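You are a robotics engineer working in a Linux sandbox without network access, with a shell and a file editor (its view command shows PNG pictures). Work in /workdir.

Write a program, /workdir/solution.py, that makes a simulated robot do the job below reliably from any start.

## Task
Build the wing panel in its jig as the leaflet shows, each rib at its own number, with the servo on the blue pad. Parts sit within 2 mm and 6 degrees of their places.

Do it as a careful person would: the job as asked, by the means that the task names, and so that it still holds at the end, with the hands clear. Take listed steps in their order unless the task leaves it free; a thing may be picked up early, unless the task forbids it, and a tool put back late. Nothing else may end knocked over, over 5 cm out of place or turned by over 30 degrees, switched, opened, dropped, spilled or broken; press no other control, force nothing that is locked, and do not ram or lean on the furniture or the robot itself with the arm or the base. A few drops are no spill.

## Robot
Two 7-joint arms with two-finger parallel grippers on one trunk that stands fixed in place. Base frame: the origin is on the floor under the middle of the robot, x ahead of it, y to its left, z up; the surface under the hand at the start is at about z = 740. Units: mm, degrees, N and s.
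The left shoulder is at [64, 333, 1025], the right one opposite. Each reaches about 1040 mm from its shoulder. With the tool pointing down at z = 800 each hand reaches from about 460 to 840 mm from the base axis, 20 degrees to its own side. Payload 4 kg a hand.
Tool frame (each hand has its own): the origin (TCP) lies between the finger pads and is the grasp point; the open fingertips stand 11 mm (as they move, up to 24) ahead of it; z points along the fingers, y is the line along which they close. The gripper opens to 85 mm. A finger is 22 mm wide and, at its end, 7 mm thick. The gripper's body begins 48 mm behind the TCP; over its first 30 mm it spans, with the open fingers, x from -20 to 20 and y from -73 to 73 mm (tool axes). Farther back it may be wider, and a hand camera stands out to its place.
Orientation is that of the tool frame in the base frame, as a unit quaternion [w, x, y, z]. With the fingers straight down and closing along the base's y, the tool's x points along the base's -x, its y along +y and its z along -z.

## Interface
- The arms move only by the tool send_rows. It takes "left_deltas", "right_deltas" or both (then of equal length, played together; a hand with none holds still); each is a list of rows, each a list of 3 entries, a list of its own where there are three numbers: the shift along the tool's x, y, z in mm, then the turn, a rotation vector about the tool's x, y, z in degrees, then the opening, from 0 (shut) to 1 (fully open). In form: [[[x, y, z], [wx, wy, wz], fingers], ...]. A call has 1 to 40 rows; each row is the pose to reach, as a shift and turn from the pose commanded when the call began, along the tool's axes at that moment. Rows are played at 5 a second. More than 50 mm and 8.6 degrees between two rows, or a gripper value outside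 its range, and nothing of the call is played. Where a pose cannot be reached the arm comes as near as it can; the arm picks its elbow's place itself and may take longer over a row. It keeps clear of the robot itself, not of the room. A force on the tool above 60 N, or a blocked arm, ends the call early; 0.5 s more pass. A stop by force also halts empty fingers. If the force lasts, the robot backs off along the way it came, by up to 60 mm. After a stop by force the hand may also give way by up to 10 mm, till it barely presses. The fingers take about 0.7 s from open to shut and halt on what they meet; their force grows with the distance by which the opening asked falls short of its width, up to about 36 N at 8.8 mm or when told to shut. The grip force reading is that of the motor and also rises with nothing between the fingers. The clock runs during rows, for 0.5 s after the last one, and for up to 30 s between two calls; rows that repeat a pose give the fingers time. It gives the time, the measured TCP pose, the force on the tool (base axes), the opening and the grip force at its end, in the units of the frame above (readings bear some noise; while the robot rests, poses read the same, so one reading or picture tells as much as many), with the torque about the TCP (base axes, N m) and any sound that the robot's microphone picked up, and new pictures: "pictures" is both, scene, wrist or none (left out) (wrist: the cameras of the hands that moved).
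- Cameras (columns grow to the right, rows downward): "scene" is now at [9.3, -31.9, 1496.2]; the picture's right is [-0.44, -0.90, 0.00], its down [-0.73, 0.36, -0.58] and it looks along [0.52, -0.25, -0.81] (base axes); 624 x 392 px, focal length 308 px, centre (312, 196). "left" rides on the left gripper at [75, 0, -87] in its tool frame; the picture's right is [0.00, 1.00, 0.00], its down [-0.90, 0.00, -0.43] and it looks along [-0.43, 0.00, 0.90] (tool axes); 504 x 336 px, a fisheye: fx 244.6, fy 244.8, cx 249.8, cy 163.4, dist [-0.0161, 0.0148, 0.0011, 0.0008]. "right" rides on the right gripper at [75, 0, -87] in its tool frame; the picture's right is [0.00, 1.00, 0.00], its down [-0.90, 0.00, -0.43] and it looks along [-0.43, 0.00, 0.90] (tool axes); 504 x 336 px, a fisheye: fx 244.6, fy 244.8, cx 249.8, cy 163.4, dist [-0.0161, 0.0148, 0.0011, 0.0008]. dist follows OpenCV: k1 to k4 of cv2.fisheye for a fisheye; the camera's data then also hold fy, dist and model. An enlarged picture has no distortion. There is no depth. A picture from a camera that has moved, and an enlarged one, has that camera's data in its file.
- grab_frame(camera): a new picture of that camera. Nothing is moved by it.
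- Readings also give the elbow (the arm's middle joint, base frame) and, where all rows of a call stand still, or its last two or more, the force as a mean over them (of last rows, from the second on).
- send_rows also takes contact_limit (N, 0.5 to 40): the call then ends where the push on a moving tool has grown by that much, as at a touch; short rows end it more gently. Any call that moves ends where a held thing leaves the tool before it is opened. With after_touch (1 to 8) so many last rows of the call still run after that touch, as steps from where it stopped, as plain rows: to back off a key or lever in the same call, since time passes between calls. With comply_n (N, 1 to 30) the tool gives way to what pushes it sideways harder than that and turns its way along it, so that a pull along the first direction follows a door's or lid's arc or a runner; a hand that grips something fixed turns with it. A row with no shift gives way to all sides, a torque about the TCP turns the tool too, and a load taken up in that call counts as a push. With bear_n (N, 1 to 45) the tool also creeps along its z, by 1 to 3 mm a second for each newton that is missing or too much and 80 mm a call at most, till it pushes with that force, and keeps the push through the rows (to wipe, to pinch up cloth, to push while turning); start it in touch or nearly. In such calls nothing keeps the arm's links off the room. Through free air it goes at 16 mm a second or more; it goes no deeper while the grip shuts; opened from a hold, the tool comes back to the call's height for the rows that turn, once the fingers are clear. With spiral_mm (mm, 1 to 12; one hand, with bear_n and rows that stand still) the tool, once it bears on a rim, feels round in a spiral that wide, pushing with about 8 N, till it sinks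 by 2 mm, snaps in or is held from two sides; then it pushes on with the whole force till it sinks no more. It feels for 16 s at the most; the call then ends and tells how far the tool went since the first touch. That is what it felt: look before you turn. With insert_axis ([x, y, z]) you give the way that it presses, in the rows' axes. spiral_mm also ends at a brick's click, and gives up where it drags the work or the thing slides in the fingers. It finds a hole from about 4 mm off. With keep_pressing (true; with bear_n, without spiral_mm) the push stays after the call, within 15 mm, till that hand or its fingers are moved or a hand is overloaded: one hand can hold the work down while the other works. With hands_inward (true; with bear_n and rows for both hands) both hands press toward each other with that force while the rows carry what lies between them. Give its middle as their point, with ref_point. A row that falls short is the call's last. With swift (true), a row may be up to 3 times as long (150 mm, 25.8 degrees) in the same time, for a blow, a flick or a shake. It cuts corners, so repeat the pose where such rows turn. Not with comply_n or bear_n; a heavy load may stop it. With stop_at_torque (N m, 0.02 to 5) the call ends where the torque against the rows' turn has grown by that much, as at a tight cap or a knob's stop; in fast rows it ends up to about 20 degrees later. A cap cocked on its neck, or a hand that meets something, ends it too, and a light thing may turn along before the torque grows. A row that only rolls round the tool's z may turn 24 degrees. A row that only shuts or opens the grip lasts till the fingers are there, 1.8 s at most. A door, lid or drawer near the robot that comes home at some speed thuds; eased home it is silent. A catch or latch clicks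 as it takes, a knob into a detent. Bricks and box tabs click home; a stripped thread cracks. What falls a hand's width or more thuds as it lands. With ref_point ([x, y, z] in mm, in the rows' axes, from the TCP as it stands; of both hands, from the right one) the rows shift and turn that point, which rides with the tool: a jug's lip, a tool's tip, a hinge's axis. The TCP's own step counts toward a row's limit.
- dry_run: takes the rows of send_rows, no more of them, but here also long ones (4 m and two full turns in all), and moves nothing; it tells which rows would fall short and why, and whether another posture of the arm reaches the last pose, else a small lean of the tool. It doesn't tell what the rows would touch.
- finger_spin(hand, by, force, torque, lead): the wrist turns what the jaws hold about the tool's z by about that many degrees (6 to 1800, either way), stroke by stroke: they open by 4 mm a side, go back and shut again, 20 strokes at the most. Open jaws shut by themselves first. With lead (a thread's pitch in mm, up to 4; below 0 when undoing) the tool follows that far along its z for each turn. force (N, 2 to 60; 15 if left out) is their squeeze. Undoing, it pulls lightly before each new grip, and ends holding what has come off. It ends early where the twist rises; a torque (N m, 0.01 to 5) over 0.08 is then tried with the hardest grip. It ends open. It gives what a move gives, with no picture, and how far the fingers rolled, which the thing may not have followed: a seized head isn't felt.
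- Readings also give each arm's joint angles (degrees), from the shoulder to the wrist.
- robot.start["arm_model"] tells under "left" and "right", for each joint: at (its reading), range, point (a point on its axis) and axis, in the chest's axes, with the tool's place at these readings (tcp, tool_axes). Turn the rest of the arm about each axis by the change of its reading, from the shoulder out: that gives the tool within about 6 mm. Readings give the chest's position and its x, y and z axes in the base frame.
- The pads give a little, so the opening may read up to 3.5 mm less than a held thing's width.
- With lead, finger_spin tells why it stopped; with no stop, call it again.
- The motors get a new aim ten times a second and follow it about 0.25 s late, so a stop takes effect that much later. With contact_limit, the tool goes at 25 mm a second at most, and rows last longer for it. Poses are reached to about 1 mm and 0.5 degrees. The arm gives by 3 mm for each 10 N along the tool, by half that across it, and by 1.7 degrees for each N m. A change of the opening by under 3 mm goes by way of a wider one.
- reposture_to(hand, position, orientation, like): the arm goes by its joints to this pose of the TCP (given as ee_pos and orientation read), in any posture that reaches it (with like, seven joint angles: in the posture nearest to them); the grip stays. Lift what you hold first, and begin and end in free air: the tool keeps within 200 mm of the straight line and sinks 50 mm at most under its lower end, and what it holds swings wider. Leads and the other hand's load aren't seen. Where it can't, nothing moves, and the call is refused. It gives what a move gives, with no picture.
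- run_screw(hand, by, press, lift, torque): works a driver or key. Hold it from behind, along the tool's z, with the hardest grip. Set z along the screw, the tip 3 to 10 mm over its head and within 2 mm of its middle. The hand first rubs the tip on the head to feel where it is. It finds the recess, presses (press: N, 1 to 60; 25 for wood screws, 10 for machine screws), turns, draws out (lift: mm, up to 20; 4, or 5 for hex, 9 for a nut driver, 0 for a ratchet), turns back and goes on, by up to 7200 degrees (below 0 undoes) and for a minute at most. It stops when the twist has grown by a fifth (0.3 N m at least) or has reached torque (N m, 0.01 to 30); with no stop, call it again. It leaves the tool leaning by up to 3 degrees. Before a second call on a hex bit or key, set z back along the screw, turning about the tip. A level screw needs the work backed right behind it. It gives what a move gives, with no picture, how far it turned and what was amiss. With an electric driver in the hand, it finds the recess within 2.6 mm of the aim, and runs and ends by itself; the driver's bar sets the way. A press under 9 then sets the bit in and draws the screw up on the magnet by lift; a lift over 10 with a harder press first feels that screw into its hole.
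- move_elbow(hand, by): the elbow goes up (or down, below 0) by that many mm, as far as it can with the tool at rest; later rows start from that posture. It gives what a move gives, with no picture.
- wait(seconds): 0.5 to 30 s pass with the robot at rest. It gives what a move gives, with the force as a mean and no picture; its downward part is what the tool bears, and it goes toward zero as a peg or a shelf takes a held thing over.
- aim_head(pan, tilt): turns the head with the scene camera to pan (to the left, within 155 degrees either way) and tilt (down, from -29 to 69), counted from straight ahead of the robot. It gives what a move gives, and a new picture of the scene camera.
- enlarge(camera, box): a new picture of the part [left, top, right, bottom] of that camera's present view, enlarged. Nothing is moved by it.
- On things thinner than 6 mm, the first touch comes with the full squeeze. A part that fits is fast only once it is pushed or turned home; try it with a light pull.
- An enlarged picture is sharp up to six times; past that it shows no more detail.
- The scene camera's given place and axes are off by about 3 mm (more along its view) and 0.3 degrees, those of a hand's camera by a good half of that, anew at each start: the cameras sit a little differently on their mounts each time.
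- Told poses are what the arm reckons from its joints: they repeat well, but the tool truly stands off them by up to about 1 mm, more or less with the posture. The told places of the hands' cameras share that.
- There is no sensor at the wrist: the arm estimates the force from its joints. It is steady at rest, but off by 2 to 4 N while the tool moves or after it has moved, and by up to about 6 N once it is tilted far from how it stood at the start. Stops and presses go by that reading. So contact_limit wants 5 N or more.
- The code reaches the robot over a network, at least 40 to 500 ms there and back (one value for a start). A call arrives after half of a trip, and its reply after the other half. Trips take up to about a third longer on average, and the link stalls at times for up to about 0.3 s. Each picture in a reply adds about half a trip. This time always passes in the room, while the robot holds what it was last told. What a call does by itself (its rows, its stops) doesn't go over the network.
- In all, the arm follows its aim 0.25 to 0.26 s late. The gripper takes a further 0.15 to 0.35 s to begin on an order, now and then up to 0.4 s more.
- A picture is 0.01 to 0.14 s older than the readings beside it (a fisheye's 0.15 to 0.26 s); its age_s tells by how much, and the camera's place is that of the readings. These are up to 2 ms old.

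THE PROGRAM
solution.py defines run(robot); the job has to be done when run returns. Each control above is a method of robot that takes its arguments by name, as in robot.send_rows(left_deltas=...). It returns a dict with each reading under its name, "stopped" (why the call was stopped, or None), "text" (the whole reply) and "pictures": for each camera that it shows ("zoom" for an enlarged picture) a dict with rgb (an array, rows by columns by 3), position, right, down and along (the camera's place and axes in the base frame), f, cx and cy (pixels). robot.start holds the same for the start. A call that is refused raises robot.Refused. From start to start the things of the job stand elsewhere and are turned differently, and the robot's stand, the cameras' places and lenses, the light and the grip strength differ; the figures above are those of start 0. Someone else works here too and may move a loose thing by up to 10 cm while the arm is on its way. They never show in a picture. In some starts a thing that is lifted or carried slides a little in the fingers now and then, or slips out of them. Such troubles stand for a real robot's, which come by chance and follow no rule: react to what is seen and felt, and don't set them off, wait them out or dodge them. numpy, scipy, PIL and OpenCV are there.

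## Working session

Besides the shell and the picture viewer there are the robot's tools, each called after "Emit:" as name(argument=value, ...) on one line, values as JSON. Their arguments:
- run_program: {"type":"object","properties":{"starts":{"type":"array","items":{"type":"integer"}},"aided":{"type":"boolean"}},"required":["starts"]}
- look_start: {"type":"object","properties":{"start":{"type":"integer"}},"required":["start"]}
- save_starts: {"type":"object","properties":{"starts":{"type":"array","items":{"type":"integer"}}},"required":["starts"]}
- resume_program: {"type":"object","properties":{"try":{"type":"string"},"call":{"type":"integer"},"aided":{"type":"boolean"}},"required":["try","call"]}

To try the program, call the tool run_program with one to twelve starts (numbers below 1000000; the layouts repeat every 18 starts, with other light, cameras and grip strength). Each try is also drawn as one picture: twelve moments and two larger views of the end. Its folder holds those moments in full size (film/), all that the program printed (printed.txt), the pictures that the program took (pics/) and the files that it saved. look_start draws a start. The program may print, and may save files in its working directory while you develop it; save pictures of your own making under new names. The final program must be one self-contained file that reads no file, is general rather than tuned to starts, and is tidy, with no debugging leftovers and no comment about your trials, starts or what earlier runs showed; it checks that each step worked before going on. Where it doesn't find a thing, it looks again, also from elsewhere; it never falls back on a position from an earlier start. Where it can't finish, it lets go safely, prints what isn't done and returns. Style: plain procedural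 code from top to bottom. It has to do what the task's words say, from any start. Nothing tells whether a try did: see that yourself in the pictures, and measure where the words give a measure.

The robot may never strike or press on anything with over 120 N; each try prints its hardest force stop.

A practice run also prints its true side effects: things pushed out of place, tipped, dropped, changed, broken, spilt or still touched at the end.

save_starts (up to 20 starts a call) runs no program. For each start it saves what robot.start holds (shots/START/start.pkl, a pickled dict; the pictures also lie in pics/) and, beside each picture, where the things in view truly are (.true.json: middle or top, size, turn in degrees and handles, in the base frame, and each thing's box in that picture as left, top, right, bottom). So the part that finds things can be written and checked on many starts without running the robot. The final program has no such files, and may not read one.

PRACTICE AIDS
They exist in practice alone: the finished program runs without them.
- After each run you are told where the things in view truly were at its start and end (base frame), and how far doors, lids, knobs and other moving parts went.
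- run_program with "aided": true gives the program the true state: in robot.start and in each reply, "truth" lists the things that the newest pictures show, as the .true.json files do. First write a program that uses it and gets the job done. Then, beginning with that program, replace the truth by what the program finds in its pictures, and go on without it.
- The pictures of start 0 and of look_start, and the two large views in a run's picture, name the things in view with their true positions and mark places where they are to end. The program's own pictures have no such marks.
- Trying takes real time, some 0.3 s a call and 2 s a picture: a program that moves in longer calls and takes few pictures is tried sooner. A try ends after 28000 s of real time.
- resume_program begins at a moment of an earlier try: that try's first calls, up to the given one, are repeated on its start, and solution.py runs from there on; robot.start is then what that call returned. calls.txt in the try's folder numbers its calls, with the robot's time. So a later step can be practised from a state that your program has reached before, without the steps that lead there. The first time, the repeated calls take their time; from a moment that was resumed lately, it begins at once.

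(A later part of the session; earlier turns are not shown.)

```bash
cd /workdir; wc -l src/*.py; cat src/a_head.py src/b_shapes.py
```

```text
  101 src/a_head.py
  213 src/b_shapes.py
  144 src/c_fit.py
   45 src/d_hand.py
  178 src/e_motion.py
  137 src/f_look.py
  265 src/g_search.py
  285 src/h_grasp.py
  101 src/i_seat.py
  179 src/k_run.py
 1648 total
"""Builds the wing panel in its jig.

The right hand fetches and sets the parts; the left hand's camera watches from the side.
Every pose is measured by fitting the edges of a model of the thing to the pictures.
Poses are 4 x 4 matrices in the base frame; lengths are in mm and angles in degrees.
"""
from collections import Counter

import cv2
import numpy as np
from scipy.ndimage import gaussian_filter1d
from scipy.optimize import least_squares
from scipy.spatial import cKDTree
from scipy.spatial.transform import Rotation

RANDOM = np.random.default_rng(0)
UP = np.array([0.0, 0.0, 1.0])
CORNERS = np.indices((2, 2, 2)).reshape(3, -1).T


# ---------------------------------------------------------------- poses

def shift(x, y=None, z=None):
    pose = np.eye(4)
    pose[:3, 3] = x if y is None else (x, y, z)
    return pose


def spin(vector):
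    pose = np.eye(4)
    pose[:3, :3] = Rotation.from_rotvec(np.array(vector, float), degrees=True).as_matrix()
    return pose


def roll(angle):
    return spin([angle, 0, 0])


def pitch(angle):
    return spin([0, angle, 0])


def yaw(angle):
    return spin([0, 0, angle])


def inverse(pose):
    return np.linalg.inv(pose)


def apply(pose, points):
    return np.asarray(points, float) @ pose[:3, :3].T + pose[:3, 3]


def turn_of(pose):
    return Rotation.from_matrix(pose[:3, :3]).as_rotvec(degrees=True)


def nudge(step, pivot):
    """The motion that turns about pivot by step[3:] and then shifts by step[:3]."""
    return shift(pivot + step[:3]) @ spin(step[3:]) @ shift(-pivot)


def length(vectors):
    return np.linalg.norm(vectors, axis=-1)


def unit(vectors):
    return vectors / (length(vectors)[..., None] + 1e-12)


def wrap(angle):
    return (angle + 180) % 360 - 180


def bearing(vector):
    return np.degrees(np.arctan2(vector[..., 1], vector[..., 0]))


def raised(pose, height):
    return shift(0, 0, height) @ pose


def line_pose(middle, way):
    """The pose at middle with its x axis along way and its y axis level."""
    return shift(middle) @ yaw(bearing(way)) @ pitch(-np.degrees(np.arcsin(unit(way)[2])))


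def level_line(pose):
    return line_pose(pose[:3, 3], pose[:3, 0])


def roll_of(pose):
    return np.degrees(np.arctan2(pose[2, 1], pose[2, 2]))


def spread(shifts, turns, pose=np.eye(4)):
    """Covariance of a pose that is unsure by so much along and about the axes of pose."""
    axes = np.kron(np.eye(2), pose[:3, :3])
    return axes @ np.diag(np.r_[np.ones(3) * shifts, np.ones(3) * turns] ** 2) @ axes.T


# ---------------------------------------------------------------- shapes

def prism(outline, axis, low, high, pose=np.eye(4)):
    """A solid: an outline in two of the axes, drawn out from low to high along the third."""
    outline = np.array(outline, np.float32)
    if cv2.contourArea(outline, True) < 0:
        outline = outline[::-1]
    corner = outline.min(0)
    size = np.ceil(np.ptp(outline, axis=0) * 4).astype(int) + 1
    filled = np.zeros(size[::-1], np.uint8)
    cv2.fillPoly(filled, [np.round((outline - corner) * 4).astype(np.int32)], 1)
    return dict(outline=outline.astype(float), axis=axis, pose=pose, filled=filled,
                low=np.insert(corner, axis, low), high=np.insert(outline.max(0), axis, high))


def block(x, y, z, pose=np.eye(4)):
    """A solid box between the pairs of limits x, y and z."""
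    low, high = np.sort([x, y, z], axis=1).T.astype(float)
    outline = np.array([[low[0], low[1]], [high[0], low[1]], [high[0], high[1]], [low[0], high[1]]])
    return dict(outline=outline, axis=2, pose=pose, filled=None, low=low, high=high)


def edge_points(solid, spacing):
    """Rows of point, way along the edge and the normals of the two faces that meet there."""
    axis, outline = solid['axis'], solid['outline']
    ends = solid['low'][axis], solid['high'][axis]
    sides = np.roll(outline, -1, 0) - outline
    normals = np.insert(unit(sides[:, ::-1] * [1, -1]), axis, 0, 1)
    edges = []
    for i, (corner, side) in enumerate(zip(outline, sides)):
        for end, sign in zip(ends, (-1, 1)):
            edges.append((np.insert(corner, axis, end), np.insert(side, axis, 0),
                          normals[i], sign * np.eye(3)[axis]))
        if normals[i - 1] @ np.insert(side, axis, 0) < 0:
            edges.append((np.insert(corner, axis, ends[0]), (ends[1] - ends[0]) * np.eye(3)[axis],
                          normals[i - 1], normals[i]))
    rows = []
    for start, way, first, second in edges:
        count = max(2, round(length(way) / spacing)) if length(way) > 2.4 else 0
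        rows += [[start + way * (i + 1) / (count + 1), way / (count + 1), first, second] for i in range(count)]
    rows = np.array(rows) @ solid['pose'][:3, :3].T
    rows[:, 0] += solid['pose'][:3, 3]
    return rows


def within(solid, points):
    """Whether points, given in the solid's own axes, lie inside its outline."""
    if solid['filled'] is None:
        return np.ones(points.shape[:-1], bool)
    cells = np.round(np.delete(points - solid['low'], solid['axis'], -1) * 4).astype(int)
    cells = np.clip(cells, 0, np.array(solid['filled'].shape[::-1]) - 1)
    return solid['filled'][cells[..., 1], cells[..., 0]] > 0


def core_points(solid):
    """Points along the middle of a solid."""
    size = solid['high'] - solid['low']
    counts = np.maximum(1, np.round(size / 5)).astype(int)
    steps = [low + (np.arange(n) + 0.5) * extent / n for low, extent, n in zip(solid['low'], size, counts)]
    points = np.stack(np.meshgrid(*steps), -1).reshape(-1, 3)
    inner = [within(solid, points + offset) for offset in np.r_[np.eye(3), -np.eye(3)]]
    return apply(solid['pose'], points[np.all(inner, 0)])


def body(name, solids, spacing=4.0, **more):
    edges = np.concatenate([edge_points(solid, spacing) for solid in solids])
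    size = np.ptp(edges[:, 0], axis=0)
    return dict(name=name, solids=solids, edges=edges, size=size, pose=None, **more)


def notch(middle, width, rim, floor, chamfer=0.8):
    """The outline of a notch with a lead-in, from left to right."""
    lead = rim + np.sign(floor - rim) * min(2.0, abs(floor - rim) / 2)
    half = [(-width / 2 - chamfer, rim), (-width / 2, lead), (-width / 2, floor)]
    return [(middle + x, z) for x, z in half + [(-x, z) for x, z in half[::-1]]]


# ---------------------------------------------------------------- the kit, as drawn
# Jig axes: the origin is on the board where station 5 crosses the dark comb; x runs along
# the ribs towards their tails and y towards station 1. A part's origin is the middle of
# its bounding box, with x along it and z up as it sits in the jig.

SPAN = 344.0
STATIONS = 152.0 - 38.0 * np.arange(9)
SEAT, MAT, TABLE = 10.0, -18.0, -27.0
NOSE = -42.0
RED_LINE, LEADING_LINE, TRAILING_LINE = 52.0, -46.45, 113.85
SWEEP = np.degrees(np.arctan2(6, 38))
PAD = shift(26.5, 19, 13)
STAND = shift(-130, 100, MAT)
RIB_RACK = {3: (102, 265), 1: (102, 305), 4: (102, 345), 2: (102, 385),
            8: (-82, 245), 6: (-82, 285), 9: (-82, 325), 5: (-82, 365), 7: (-82, 405)}
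BOARD = block((-74.6, 174.6), (-194.5, 194.5), (MAT, 0))
GROUND = [BOARD, block((-160, 200), (-440, 440), (TABLE, MAT)), block((-200, 500), (-1000, 450), (-100, TABLE))]
KEEP_OUT = np.array([[(232, -300, TABLE), (-300, 480, TABLE)], [(600, 370, 260), (600, 900, 110)]])
END_FOR_END = [np.eye(4), yaw(180)]
ANY_SIDE_UP = [turn @ roll(angle) for turn in END_FOR_END for angle in (0, 90, 180, 270)]


def make_part(name, kind, colour, solids, place, rack, alike=(np.eye(4),)):
    """place and rack are the poses of the middle of the part's underside, in jig axes."""
    part = body(name, solids, kind=kind, colour=colour, alike=alike)
    half = shift(0, 0, part['size'][2] / 2)
    part.update(place=place @ half, rack=rack @ half, core=core_points(solids[0]),
                handle=edge_points(solids[0], 2)[:, 0], bite=11.0, grip=None, tried=[])
    return part


def make_strip(name, kind, colour, section, line, floor, rack_y, alike=(np.eye(4),), sweep=0.0):
    section = np.array(section, float)
    solid = prism(section - (section.min(0) + section.max(0)) / 2, 0, -SPAN / 2, SPAN / 2)
    return make_part(name, kind, colour, [solid], shift(line, 0, floor) @ yaw(90 - sweep),
                     shift(20, rack_y, -6), alike)


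def make_square(name, colour, side, line, floor, rack_y):
    section = [(0, 0), (side, 0), (side, side), (0, side)]
    return make_strip(name, 'top', colour, section, line, floor, rack_y, ANY_SIDE_UP)


def make_comb(name, colour, width, height, depth, line, rack_y):
    top = [point for y in STATIONS[::-1] for point in notch(y, 3.6, height, height - depth)]
    outline = [(-SPAN / 2, 0), (-SPAN / 2, height)] + top + [(SPAN / 2, height), (SPAN / 2, 0)]
    solid = prism(np.array(outline) - [0, height / 2], 1, -width / 2, width / 2)
    return make_part(name, 'comb', colour, [solid], shift(line, 0, SEAT) @ yaw(90),
                     shift(20, rack_y, -6), END_FOR_END)


def make_rib(number):
    chord = 176.0 - 6 * number
    top = [(0, 9), (3, 11.6), (7, 14.2), (11.5, 16.2), (16.2, 17.8), (17, 14), (21.4, 14), (22.2, 19.1), (30, 20.5)]
    top += notch(42, 5.5, 21, 16) + [(55, 20.8)] + notch(66, 4.5, 20.2, 16)
    tail = [(62 + t * (chord - 62), 20.4 - 15.4 * t ** 1.47) for t in (0.3, 0.5, 0.75, 1)] + [(chord, 0)]
    bottom = [(0, 0)] + notch(42, 5.5, 0, 6) + notch(94, 3.5, 0, 4.5)
    solid = prism(np.array(top + tail + bottom[::-1]) - [chord / 2, 10.5], 1, -1.5, 1.5)
    return make_part(f'rib {number}', 'rib', 'ply', [solid], shift(NOSE + chord / 2, STATIONS[number - 1], SEAT),
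                     shift(*RIB_RACK[number], -10))


def make_servo():
    """A tray with the servo's body on it; the fingers take the body alone."""
    solids = [block((-16.7, 16.7), (-23.1, 23.1), (-6, -3)), block((-10.7, 10.7), (-8.1, 8.1), (-3, 6))]
    servo = make_part('servo', 'servo', 'blue', solids, PAD @ yaw(90), STAND @ shift(0, 0, 8), END_FOR_END)
    servo.update(core=core_points(solids[1]), handle=edge_points(solids[1], 2)[:, 0], bite=6.0)
    return servo


def make_parts():
    """The parts in the order of the leaflet."""
    leading = [(-4, 0), (2.5, 0), (4, 3.5), (2, 7), (-4, 9)]
    trailing = [(-9, 0), (9, 0), (9, 5), (-9, 2)]
    return [make_comb('dark comb', 'walnut', 5, 13, 7, 0, -263),
            make_comb('red comb', 'red', 3, 9, 4.5, RED_LINE, -292),
            make_strip('leading edge', 'edge', 'balsa', leading, LEADING_LINE, SEAT, -232),
            make_strip('trailing edge', 'edge', 'balsa', trailing, TRAILING_LINE, SEAT, -328, sweep=SWEEP),
            *[make_rib(number) for number in range(1, 10)],
            make_servo(),
            make_square('carbon spar', 'carbon', 5, 0, SEAT + 16, -364),
            make_square('front stringer', 'spruce', 4, NOSE + 19.2, SEAT + 14, -393),
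            make_square('rear stringer', 'spruce', 4, NOSE + 66, SEAT + 16, -422)]


def make_holders():
    """The orange holders as blocks, their outer edges and their middles."""
    blocks, corners, middles = [], [], []
    for line, width, top, sweep in ((LEADING_LINE, 8, 15, 0), (0, 5, 17, 0), (RED_LINE, 3, 16, 0),
                                    (TRAILING_LINE, 18, 15, SWEEP)):
        for end in (0, 180):
            pose = shift(line, 0, 0) @ yaw(end - sweep)
            outer, inner = width / 2 + 3.7, width / 2 + 1.2
            blocks += [block((-outer, outer), (160, 175.7), (0, SEAT), pose),
                       block((-outer, outer), (173.2, 175.7), (SEAT, top), pose),
                       block((inner, outer), (160, 173.2), (SEAT, top), pose),
                       block((-inner, -outer), (160, 173.2), (SEAT, top), pose)]
            edges = edge_points(block((-outer, outer), (160, 175.7), (0, top), pose), 4)
            x, y, z = apply(inverse(pose), edges[:, 0]).T
            corners.append(edges[(z > 0.1) & ((y > 160.1) | (np.abs(x) > outer - 0.1))])
            middles.append(apply(pose, [0, 168, top]))
    return blocks, corners, middles


def make_rests(parts):
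    """The little blocks on the mat on which the parts are laid out, with and without their lips."""
    rests, floors = [], []
    for part in parts:
        span, width, height = part['size']
        x, y, floor = part['rack'][:3, 3] - (0, 0, height / 2)
        spots, half, lip = {'servo': ([0], (10, 12), 0),
                            'rib': ([30 - span / 2, 108 - span / 2], (5.5, 6.2), 5)
                            }.get(part['kind'], ([-135, 135], (5.5, width / 2 + 4.7), 3))
        for spot in spots:
            sides = (x + spot - half[0], x + spot + half[0]), (y - half[1], y + half[1])
            rests.append(block(*sides, (MAT, floor + lip)))
            floors.append(block(*sides, (MAT, floor)))
    return rests, floors


def make_jig(parts):
    """The board with its printed station lines, the holders, the pad and the rests."""
    rim = edge_points(BOARD, 8)
    lines = [[(x, y, 0), (3, 0, 0), UP, UP] for y in STATIONS for x in np.arange(-38, 101 + y * 6 / 38, 8)]
    holders, corners, middles = make_holders()
    pad = block((-18, 18), (-12, 12), (-PAD[2, 3], 0), PAD)
    rests, floors = make_rests(parts)
    jig = body('jig', [BOARD, pad] + holders + rests, holders=middles, floors=floors + GROUND)
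    mat = edge_points(GROUND[1], 4)[:, 0]
    sides = [block((x, x), (-194.5, 194.5), (MAT, 0)) for x in (-74.6, 174.6)]
    sides += [block((-74.6, 174.6), (y, y), (MAT, 0)) for y in (-194.5, 194.5)]
    jig.update(posts=np.concatenate([jig['edges'][:, 0], mat[mat[:, 2] > MAT - 0.1] - 2 * UP]),
               masks=sides + jig['solids'][1:],
               edges=np.concatenate([rim[rim[:, 0, 2] > -0.1], np.array(lines, float)] + corners))
    return jig
```

```bash
cd /workdir; cat src/c_fit.py src/d_hand.py
```

```text
# ---------------------------------------------------------------- pictures and edge fitting

def project(view, points):
    local = (points - view['pose'][:3, 3]) @ view['pose'][:3, :3]
    radius = length(local[..., :2]) + 1e-9
    if view['dist'] is None:
        scale = 1 / np.maximum(local[..., 2], 1e-3)
    else:
        angle = np.arctan2(radius, local[..., 2])
        scale = angle * np.polyval(np.r_[view['dist'][::-1], 1], angle ** 2) / radius
    return view['centre'] + view['focal'] * local[..., :2] * scale[..., None]


def in_picture(view, pixels, border=3):
    size = np.array(view['image'].shape[1::-1])
    inside = np.all((pixels > border) & (pixels < size - border), -1)
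    return inside if view['dist'] is None else inside & (length(pixels - view['centre']) < 245)


def sample(image, pixels):
    count = pixels.size // 2
    grid = np.resize(np.r_[pixels.ravel() - 0.5, 0, 0].astype(np.float32), (count // 512 + 1, 512, 2))
    values = cv2.remap(image, grid, None, cv2.INTER_LINEAR, borderMode=cv2.BORDER_REPLICATE)
    return values.reshape(-1, *image.shape[2:])[:count].reshape(pixels.shape[:-1] + image.shape[2:])


def hidden(eye, points, things, margin=0.0):
    """Whether a solid of the things, grown by margin, stands between the eye and each point."""
    covered = np.zeros(len(points), bool)
    for thing in things:
        for solid in thing['solids']:
            back = inverse(thing['pose'] @ solid['pose'])
            start = apply(back, eye)
            ways = apply(back, points) - start + 1e-9
            cuts = (np.array([solid['low'] - margin, solid['high'] + margin])[:, None] - start) / ways
            enter = cuts.min(0).max(1)
            leave = np.minimum(cuts.max(0).min(1), 1 - (0.3 + margin) / length(ways))
            hit = np.nonzero((enter > 0) & (leave > enter) & ~covered)[0]
            depths = enter[hit, None] + (leave - enter)[hit, None] * np.linspace(0, 1, 6)
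            covered[hit] = within(solid, start + depths[..., None] * ways[hit, None]).any(1)
    return covered


def visible_edges(view, thing, pose, others):
    """The edge points of the thing that show in the view."""
    edges = thing['edges'] @ pose[:3, :3].T
    edges[:, 0] += pose[:3, 3]
    eye = view['pose'][:3, 3]
    sight = unit(eye - edges[:, 0])
    facing = np.einsum('nij,nj->ni', edges[:, 2:], sight)
    bend = np.sum(edges[:, 2] * edges[:, 3], 1)
    outline = (facing.max(1) > 0) & (facing.min(1) <= 0)
    crease = (facing.min(1) > 0.1) & (bend < 0.5)
    end_on = np.abs(np.sum(unit(edges[:, 1]) * sight, 1)) > 0.97
    keep = (outline | crease | (bend > 0.99999)) & ~end_on & in_picture(view, project(view, edges[:, 0]))
    keep &= sight @ view['pose'][:3, 2] < -0.2
    edges, outline = edges[keep], outline[keep]
    lifted = edges[:, 0] + 0.4 * unit(edges[:, 2] + edges[:, 3])
    keep = ~hidden(eye, lifted, [dict(thing, pose=pose)]) & ~hidden(eye, lifted, view['hands'], 1.5)
    keep &= ~hidden(eye, lifted, others)
    return edges[keep], outline[keep]


def edge_evidence(view, thing, pose, others, pivot, doubt):
    """For each visible edge point: how a pose step moves it across its edge in the picture,
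    and the offsets and strengths of the picture's edges near it."""
    edges, outline = visible_edges(view, thing, pose, others)
    if len(edges) == 0:
        return np.zeros((0, 6)), np.zeros((0, 5)), np.zeros((0, 5)), np.zeros(0, bool)
    points = edges[:, 0]
    pixels = project(view, points)
    slopes = np.stack([project(view, points + 0.1 * axis) - pixels for axis in np.eye(3)], -1) * 10
    along = np.einsum('nij,nj->ni', slopes, edges[:, 1])
    across = unit(along[:, ::-1] * [1, -1])
    gain = np.einsum('ni,nij->nj', across, slopes)
    outward = np.where(np.sum(gain * (edges[:, 2] + edges[:, 3]), 1) < 0, -1, 1)[:, None]
    across, gain = across * outward, gain * outward
    rates = np.c_[gain, np.radians(np.cross(points - pivot, gain))]
    reach = np.clip(2.5 * np.sqrt(np.sum(rates @ doubt * rates, 1)) + 2, 4, 30)
    offsets = np.arange(-reach.max() - 2, reach.max() + 2, 0.5)
    taps = unit(along) * np.minimum(0.6 * length(along), 1.5)[:, None]
    line = pixels[:, None] + offsets[:, None] * across[:, None]
    colours = sum(sample(view['image'], line + tap * taps[:, None]) for tap in (-1, 0, 1)) / 3
    level = gaussian_filter1d(colours.mean(2), 4, 1) + 25
    strength = length(gaussian_filter1d(colours, 1.3, 1, order=1)) / level
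    printed = np.sum(edges[:, 2] * edges[:, 3], 1) > 0.99999
    strength[printed] = 12 * gaussian_filter1d(colours[printed].mean(2), 2.2, 1, order=2) / level[printed]
    before, at, after = strength[:, :-2], strength[:, 1:-1], strength[:, 2:]
    peaks = (at > before) & (at >= after) & (at > 0) & (np.abs(offsets[1:-1]) < reach[:, None])
    peaks &= in_picture(view, line[:, 1:-1], 2)
    weights = np.where(peaks, at ** 2 / (at ** 2 + 0.035 ** 2), 0)
    places = offsets[1:-1] + 0.25 * (before - after) / np.minimum(before - 2 * at + after, -1e-9)
    best = np.argsort(-weights, 1)[:, :5]
    weights = np.take_along_axis(weights, best, 1) * np.where(outline | printed, 1, 0.5)[:, None]
    return rates, np.take_along_axis(np.clip(places, -99, 99), best, 1), weights, outline | printed


def best_step(rates, places, weights, doubt, centre, search, tries):
    """The pose step that lays the most edge points on edges, from many trial steps at once."""
    stiffness = np.linalg.inv(doubt)
    steps = RANDOM.multivariate_normal(np.zeros(6), search, tries)
    steps[0] = 0
    products = (rates[:, :, None] * rates[:, None, :]).reshape(-1, 36)
    for blur in (3.0, 2.4, 1.9, 1.5, 1.2, 1.0, 0.8, 0.7, 0.6, 0.6)[(0 if tries > 1 else 4):]:
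        closeness = weights * np.exp(-0.5 * ((places - (steps @ rates.T)[..., None]) / blur) ** 2)
        total = closeness.sum(2)
        trust = total / (total + 0.25) / (blur ** 2 + 1)
        aims = (closeness * places).sum(2) / (total + 1e-9)
        normal = (trust @ products).reshape(-1, 6, 6) + stiffness
        steps = np.linalg.solve(normal, ((trust * aims) @ rates + stiffness @ centre)[..., None])[..., 0]
    matches = (weights * np.exp(-0.5 * ((places - (steps @ rates.T)[..., None]) / 0.9) ** 2)).max(2)
    best = np.argmax(matches.sum(1) - np.sum((steps - centre) @ stiffness * (steps - centre), 1))
    return steps[best], matches[best], np.linalg.inv(normal[best])


def reduced(view, pose, doubt):
    """The view at a scale that suits how unsure the pose is."""
    sharpness = view['focal'][0] / length(pose[:3, 3] - view['pose'][:3, 3])
    factor = 2 ** int(np.log2(max(1, sharpness * max(0.45, np.sqrt(np.trace(doubt[:3, :3]) / 3) / 4))))
    if factor > 1 and factor not in view:
        image = cv2.resize(view['image'], None, fx=1 / factor, fy=1 / factor, interpolation=cv2.INTER_AREA)
        view[factor] = dict(image=image, focal=view['focal'] / factor, centre=view['centre'] / factor)
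    return {**view, **view.get(factor, {})}


def fit(thing, guess, doubt, views, others, pivot=None, tries=60):
    """Fit the thing's edges to the views. Gives the pose, the share of its outline that was
    found and the covariance that is left."""
    pivot = guess[:3, 3] if pivot is None else pivot
    total, result = np.zeros(6), dict(pose=guess, share=0.0, count=0, doubt=doubt)
    wide = np.trace(doubt[:3, :3]) > 20
    for narrowing, count in ((1, tries), (12, 12), (100, 1)) if wide else ((1, tries), (25, 1)):
        search = doubt / narrowing
        found = [edge_evidence(reduced(view, guess, search), thing, result['pose'], others, pivot + total[:3], search)
                 for view in views]
        rates, places, weights, outline = (np.concatenate(column) for column in zip(*found))
        if outline.sum() < 8:
            return dict(result, share=0.0, count=0)
        step, matches, left = best_step(rates, places, weights, doubt, -total, search, count)
        result = dict(pose=nudge(step, pivot + total[:3]) @ result['pose'], share=matches[outline].mean(),
                      count=outline.sum(), doubt=left)
        total += step
    return result

# ---------------------------------------------------------------- the hands

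BENCH = 740.0
UPPER_ARM, FOREARM, WRIST = 420.0, 314.0, 309.5
CAMERA = np.array([75.0, 0.0, -87.0])


def fingertip(gap):
    """How far the fingertips stand ahead of the TCP at this opening."""
    return np.interp(gap, [0, 10, 34, 60, 85], [24, 23.8, 22.5, 18.5, 11])


def gripper_boxes(gap):
    """Low and high corners of the pads, their backs, knuckles, links, the body and the camera."""
    tip, half = fingertip(gap), gap / 2
    boxes = [((-20, 20), (-73, 73), (-80, -48)), ((-57, 45), (-45, 45), (-300, -80)), ((62, 100), (-45, 45), (-120, -90))]
    for side in (-1, 1):
        boxes += [((-11, 11), (side * half, side * (half + 6.5)), (tip - 38, tip)),
                  ((-7, 7), (side * half, side * (half + 13.5)), (tip - 38, tip - 5)),
                  ((-14, 14), (side * half, side * (half + 22)), (tip - 50, tip - 36)),
                  ((-18, 18), (side * half * 0.6, side * min(73, half + 46)), (-60, tip - 52))]
    return np.min(boxes, 2), np.max(boxes, 2)


def gripper(pose, gap):
    return dict(pose=pose, solids=[block(*zip(low, high)) for low, high in zip(*gripper_boxes(gap))])


def told_pose(reply, hand):
    pose = shift(reply[hand + '_ee_pos'])
    pose[:3, :3] = Rotation.from_quat(np.roll(reply[hand + '_orientation'], -1)).as_matrix()
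    return pose


def make_view(picture, reply):
    pose = shift(picture['position'])
    pose[:3, :3] = Rotation.from_matrix(np.c_[picture['right'], picture['down'], picture['along']]).as_matrix()
    fisheye = picture.get('model') == 'fisheye'
    return dict(image=picture['rgb'].astype(np.float32), pose=pose,
                dist=np.array(picture['dist']) if fisheye else None,
                focal=np.array([picture['f'], picture['fy'] if fisheye else picture['f']]),
                centre=np.array([picture['cx'], picture['cy']]),
                hands=[gripper(told_pose(reply, hand), reply[hand + '_finger_gap']) for hand in ('left', 'right')])
```

```bash
cd /workdir; cat src/e_motion.py src/f_look.py
```

```text
# ---------------------------------------------------------------- moving
# The cell is a dict with the robot, its last reply, the jig, the parts and each hand's state.

class Setback(Exception):
    """A step went wrong, and the part has to be looked for again."""


def pointing(heading, tilt=0.0):
    """The tool with its camera towards heading, tilted that way from straight down."""
    return yaw(heading) @ pitch(-tilt) @ roll(180)


def swing_and_heading(pose):
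    swing = unit(np.cross(-UP, pose[:3, 2])) * np.degrees(np.arccos(np.clip(-pose[2, 2], -1, 1)))
    return swing, bearing((spin(-swing) @ pose)[:3, 0])


def wrist(cell, hand, pose):
    """Where the wrist is for a pose of the tool, seen from the shoulder."""
    return pose[:3, 3] - WRIST * pose[:3, 2] - cell[hand]['shoulder']


def twist(cell, hand, pose):
    """About how far the last joint is turned at a pose of the tool."""
    return wrap(swing_and_heading(pose)[1] - bearing(wrist(cell, hand, pose)))


def reachable(cell, hand, pose):
    offset = wrist(cell, hand, pose)
    span = length(offset)
    if not 255 < span < 716 or offset[0] < 110 or abs(twist(cell, hand, pose)) > 150:
        return False
    droop = np.arccos((span ** 2 + FOREARM ** 2 - UPPER_ARM ** 2) / (2 * span * FOREARM))
    forearm = np.cos(droop) * offset / span - np.sin(droop) * unit(UP - offset * offset[2] / span ** 2)
    return forearm @ pose[:3, 2] > -0.33


def tool_pose(cell, hand):
    return told_pose(cell['reply'], hand)


def finger_gap(cell, hand):
    return cell['reply'][hand + '_finger_gap']


def waypoints(cell, hand, target, step, load=None):
    """Poses that go straight to the target, turning the way that the last joint allows.
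    With a load (its middle, in tool axes) it is the load that goes straight and stays level."""
    start, pivot = cell[hand]['aim'], np.zeros(3) if load is None else load
    (swing, heading), (last_swing, last_heading) = swing_and_heading(start), swing_and_heading(target)
    joint = cell['reply'][hand + '_joint angles'][6] * (1 if hand == 'right' else -1)
    turn = wrap(last_heading - heading)
    if abs(turn) > 20:
        wanted = twist(cell, hand, target) - joint + wrap(bearing(wrist(cell, hand, target))
                                                          - bearing(wrist(cell, hand, start)))
        turn = wanted + wrap(turn - wanted)
    carried = 0 if load is None else turn
    last_swing = apply(yaw(-carried), last_swing)
    first, last = apply(start, pivot), apply(target, pivot)
    angle = abs(turn) + length(last_swing - swing)
    count = int(max((length(last - first) + np.radians(angle) * length(pivot)) / step, angle / 8)) + 1
    return [shift(first + t * (last - first)) @ yaw(t * carried) @ spin(swing + t * (last_swing - swing))
            @ pointing(heading + t * (turn - carried)) @ shift(-pivot) for t in np.arange(1, count + 1) / count]


def play(cell, hand, path, **options):
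    """Play a path; gives the reason if it was cut short. The aim is the pose that the arm was
    last told, drawn towards its readings."""
    arm = cell[hand]
    steps = [inverse(arm['aim']) @ pose for pose in path]
    rows = [[step[:3, 3].tolist(), turn_of(step).tolist(), arm['opening'] / 85] for step in steps]
    cell['reply'] = cell['robot'].send_rows(**{hand + '_deltas': rows}, **options)
    error = inverse(path[-1]) @ tool_pose(cell, hand)
    off = max(length(error[:3, 3]), 2.2 * length(turn_of(error)))
    share = 1.0 if cell['reply']['stopped'] or off > 1.8 else 0.3
    arm['aim'] = path[-1] @ shift(share * error[:3, 3]) @ spin(share * turn_of(error))
    return cell['reply']['stopped'] or ('out of reach' if off > 8 else None)


def follow(cell, hand, path, **options):
    """Play a path of any length; gives the reason if it was stopped."""
    for first in range(0, len(path), 22):
        stopped = play(cell, hand, path[first:first + 22], **options)
        if stopped:
            return stopped
    return None


def move(cell, hand, target, opening=None, step=40.0, load=None):
    if opening is not None:
        cell[hand]['opening'] = float(np.clip(opening, 0, 85))
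    return follow(cell, hand, waypoints(cell, hand, target, step, load) + [target] * 2)


def roll_hand(cell, hand, angle):
    """Turn the hand about the line of its fingers."""
    start, count = cell[hand]['aim'], int(abs(angle) / 8) + 1
    return follow(cell, hand, [start @ yaw(angle * min(1, (i + 1) / count)) for i in range(count + 2)])


def creep(cell, hand, target, limit=8.0):
    """Go slowly to the target. Gives the reason if a touch or a slip has ended the move."""
    return follow(cell, hand, waypoints(cell, hand, target, 2.0), contact_limit=limit)


def set_fingers(cell, hand, opening):
    cell[hand]['opening'] = float(np.clip(opening, 0, 85))
    play(cell, hand, [cell[hand]['aim']] * 4)


def travel(cell, hand, target, opening=None):
    """Take an empty hand to the target, above all that stands on the bench."""
    level = cell['jig']['pose'][2, 3] + 95
    now = cell[hand]['aim']
    if length(now[:2, 3] - target[:2, 3]) > 5 or length(turn_of(inverse(now) @ target)) > 5:
        if now[2, 3] < level - 10:
            move(cell, hand, raised(now, level - now[2, 3]))
        if target[2, 3] < level - 10:
            move(cell, hand, raised(target, level - target[2, 3]), opening)
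    move(cell, hand, target, opening)


def park_left(cell):
    park = shift(420, 480, 1080) @ pointing(-90, 50)
    now = cell['left']['aim']
    if length(now[:3, 3] - park[:3, 3]) > 20 and length(turn_of(inverse(now) @ park)) > 60:
        move(cell, 'left', shift(park[:3, 3] - now[:3, 3]) @ now)
    if length(turn_of(inverse(now) @ park)) + length(now[:3, 3] - park[:3, 3]) > 20:
        move(cell, 'left', park, opening=85)


# ---------------------------------------------------------------- keeping clear

def placed(cell, but=()):
    """The jig and the parts whose pose is known."""
    return [cell['jig']] + [part for part in cell['parts'] if part['pose'] is not None
                            and not any(part is other for other in but)]


def core_of(part, pose=None):
    return apply(part['pose'] if pose is None else pose, part['core'])


def apart(part, pose, other):
    """The largest distance between the part's points in two poses."""
    return length(apply(pose, part['edges'][:, 0]) - apply(other, part['edges'][:, 0])).max()


def obstacle_points(things):
    return np.concatenate([apply(thing['pose'], thing.get('posts', thing['edges'][:, 0])) for thing in things])


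def ground_height(points, floors=GROUND):
    """The height of the board, mat or bench under points in jig axes."""
    height = np.full(points.shape[:-1], -1000.0)
    for solid in floors[::-1]:
        over = np.all((points[..., :2] > solid['low'][:2]) & (points[..., :2] < solid['high'][:2]), -1)
        height[over] = solid['high'][2]
    return height


def box_distances(lows, highs, points):
    """Distances from points to boxes, below zero inside."""
    beyond = np.maximum(lows[:, None] - points, points - highs[:, None])
    return length(np.maximum(beyond, 0)) + np.minimum(beyond.max(-1), 0)


def clearance(cell, pose, gap, points):
    """The room between the gripper and the points or the zones to keep out of, and its
    height above the ground."""
    lows, highs = gripper_boxes(gap)
    local = apply(inverse(pose), points)
    local = local[np.all(np.abs(local - (10, 0, -60)) < (120, 100, 115), 1)]
    corners = (lows[:, None] + CORNERS * (highs - lows)[:, None] + (CORNERS - 0.5) * (2, 2, 0)).reshape(-1, 3)
    corners = apply(inverse(cell['jig']['pose']) @ pose, corners)
    room = min(box_distances(lows, highs, local).min(initial=99), box_distances(*KEEP_OUT, corners).min())
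    return room, np.min(corners[:, 2] - ground_height(corners))

# ---------------------------------------------------------------- looking

def hand_view(cell, hand, picture):
    """A view from a hand's picture, with the camera where it truly sits on the hand."""
    view = make_view(picture, cell['reply'])
    tool = tool_pose(cell, hand)
    view.update(told=view['pose'], pose=tool @ cell[hand]['mount'] @ inverse(tool) @ view['pose'])
    return view


def snap(cell, hand):
    return hand_view(cell, hand, cell['robot'].grab_frame(camera=hand)['pictures'][hand])


def zoom(cell, hand, view, points):
    """An enlarged view of the points, from the hand that has not moved since it gave view."""
    pixels = project(view, points)
    size = np.array(view['image'].shape[1::-1])
    half = np.clip(np.ptp(pixels, axis=0).max() / 2 + 8, 42, size[1] / 2)
    middle = np.clip((pixels.min(0) + pixels.max(0)) / 2, half, size - half)
    box = np.r_[middle - half, middle + half].astype(int).tolist()
    enlarged = hand_view(cell, hand, cell['robot'].enlarge(camera=hand, box=box)['pictures']['zoom'])
    enlarged['pose'] = view['pose'] @ inverse(view['told']) @ enlarged['told']
    return enlarged


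def camera_at(place, heading, tilt):
    """The pose of the tool that puts its camera at the place."""
    return shift(place) @ pointing(heading, tilt) @ shift(-CAMERA)


def fit_jig(cell, view, doubt):
    jig = cell['jig']
    return fit(jig, jig['pose'], doubt, [view], placed(cell)[1:], pivot=view['pose'][:3, 3])


def anchor(cell, view):
    """Refine where the camera was from how the jig shows in its picture."""
    found = fit_jig(cell, view, spread(1.2, 0.2))
    view['anchored'] = found['share'] > 0.5 and found['count'] > 25
    if view['anchored']:
        view['pose'] = cell['jig']['pose'] @ inverse(found['pose']) @ view['pose']
    return view


def look(cell, target, slant, along=None, distance=220.0):
    """A view of the target from the right hand. The line of sight leans as nearly as it can
    by slant (x and y, as sines), and the way along is laid across the picture."""
    obstacles = obstacle_points(placed(cell))
    now = swing_and_heading(cell['right']['aim'])[1]
    options = []
    for heading in range(-180, 180, 15):
        for tilt in (-20, -10, 0, 10, 20, 30, 40, 50, 60):
            sight = pointing(heading, tilt)[:3, :3] @ unit(np.array([-0.3, 0, 0.95]))
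            cost = length(sight[:2] - slant) + abs(wrap(heading - now)) / 1500 + abs(tilt) / 600
            cost += 0 if along is None else 0.4 * abs(np.cos(np.radians(heading - bearing(along))))
            options.append((cost, camera_at(target - distance * sight, heading, tilt)))
    for _, pose in sorted(options, key=lambda option: option[0]):
        if reachable(cell, 'right', pose) and min(clearance(cell, pose, 85, obstacles)) > 20:
            travel(cell, 'right', pose, opening=85)
            return [anchor(cell, snap(cell, 'right'))]
    return []


# ---------------------------------------------------------------- finding the jig

def jig_guesses(cell, view):
    """Poses of the jig at which its orange holders and blue pad line up with a view."""
    cells = np.stack(np.meshgrid(np.arange(150, 1050, 3.0), np.arange(-900, 900, 3.0)), -1)
    pixels = project(view, np.insert(cells, 2, BENCH - TABLE + 13, -1))
    red, green, blue = np.moveaxis(sample(view['image'], pixels) + 8, -1, 0)
    shown = in_picture(view, pixels)
    orange = cv2.blur(np.clip(2 * np.log(red / green) - 0.6, 0, 1) * shown * (green > blue), (3, 3))
    bluish = cv2.blur(np.clip(2 * np.log(blue / red) - 0.2, 0, 1) * shown * (blue > green), (5, 5))
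    marks = [(orange, holder) for holder in cell['jig']['holders']] + [(bluish, PAD[:3, 3])]
    guesses = []
    for angle in range(-180, 180, 2):
        score = 0
        for colour, mark in marks:
            x, y, _ = np.round(apply(yaw(angle), mark) / 3).astype(int)
            score = score + np.roll(np.minimum(colour, 0.5), (-y, -x), (0, 1))
        best = np.unravel_index(np.argmax(score), score.shape)
        guesses.append((score[best], shift(*cells[best], BENCH - TABLE) @ yaw(angle)))
    return [pose for _, pose in sorted(guesses, key=lambda guess: -guess[0])[:3]]


def find_jig(cell):
    """Look over the bench from one place after another until the jig shows."""
    jig = cell['jig']
    for x, y in ((520, -320), (520, -560), (520, -80), (680, -320), (520, 120)):
        move(cell, 'right', camera_at([x, y, BENCH + 430], 0, 20), opening=85)
        view = snap(cell, 'right')
        fits = [fit(jig, guess, spread(5, (0.3, 0.3, 1.5)), [view], []) for guess in jig_guesses(cell, view)]
        best = max(fits, key=lambda found: found['share'] * found['count'])
        if best['share'] > 0.5 and best['count'] > 120:
            jig['pose'] = best['pose']
            return True
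    return False


def calibrate(cell):
    """Measure the jig, and how the right camera sits on its hand, from three sides and a touch."""
    jig, arm = cell['jig'], cell['right']
    sights = []
    for heading, x, y in ((-90, 40, -40), (90, 40, 40), (0, 70, 0)):
        move(cell, 'right', jig['pose'] @ camera_at([x, y, 250], heading, 12))
        view = snap(cell, 'right')
        found = fit_jig(cell, view, spread(4, 0.5))
        if found['share'] > 0.5:
            sights.append((tool_pose(cell, 'right'), found['pose']))
    touched = touch_board(cell)

    def misfits(steps):
        pose, mount = nudge(steps[:6], jig['pose'][:3, 3]) @ jig['pose'], nudge(steps[6:], CAMERA)
        errors = [steps[6:9] / 2.5, steps[9:] / 0.25, pose[2, :2] / 0.001]
        for tool, seen in sights:
            error = inverse(pose) @ tool @ mount @ inverse(tool) @ seen
            errors += [error[:3, 3] / 0.4, turn_of(error) / 0.1]
        if touched is not None:
            errors.append([apply(inverse(pose), touched)[2] / 0.1])
        return np.concatenate(errors)

    steps = least_squares(misfits, np.zeros(12)).x
    jig['pose'] = nudge(steps[:6], jig['pose'][:3, 3]) @ jig['pose']
    arm['mount'] = nudge(steps[6:], CAMERA)
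    return len(sights) > 1


def touch_board(cell):
    """The point at which the shut fingertips feel the board."""
    spot = cell['jig']['pose'] @ shift(-20, -19, 12 + fingertip(0)) @ pointing(0)
    travel(cell, 'right', spot, opening=0)
    touched = creep(cell, 'right', raised(spot, -22), limit=6)
    tip = apply(tool_pose(cell, 'right'), [0, 0, fingertip(0)])
    move(cell, 'right', raised(spot, 60))
    return tip if touched else None
```

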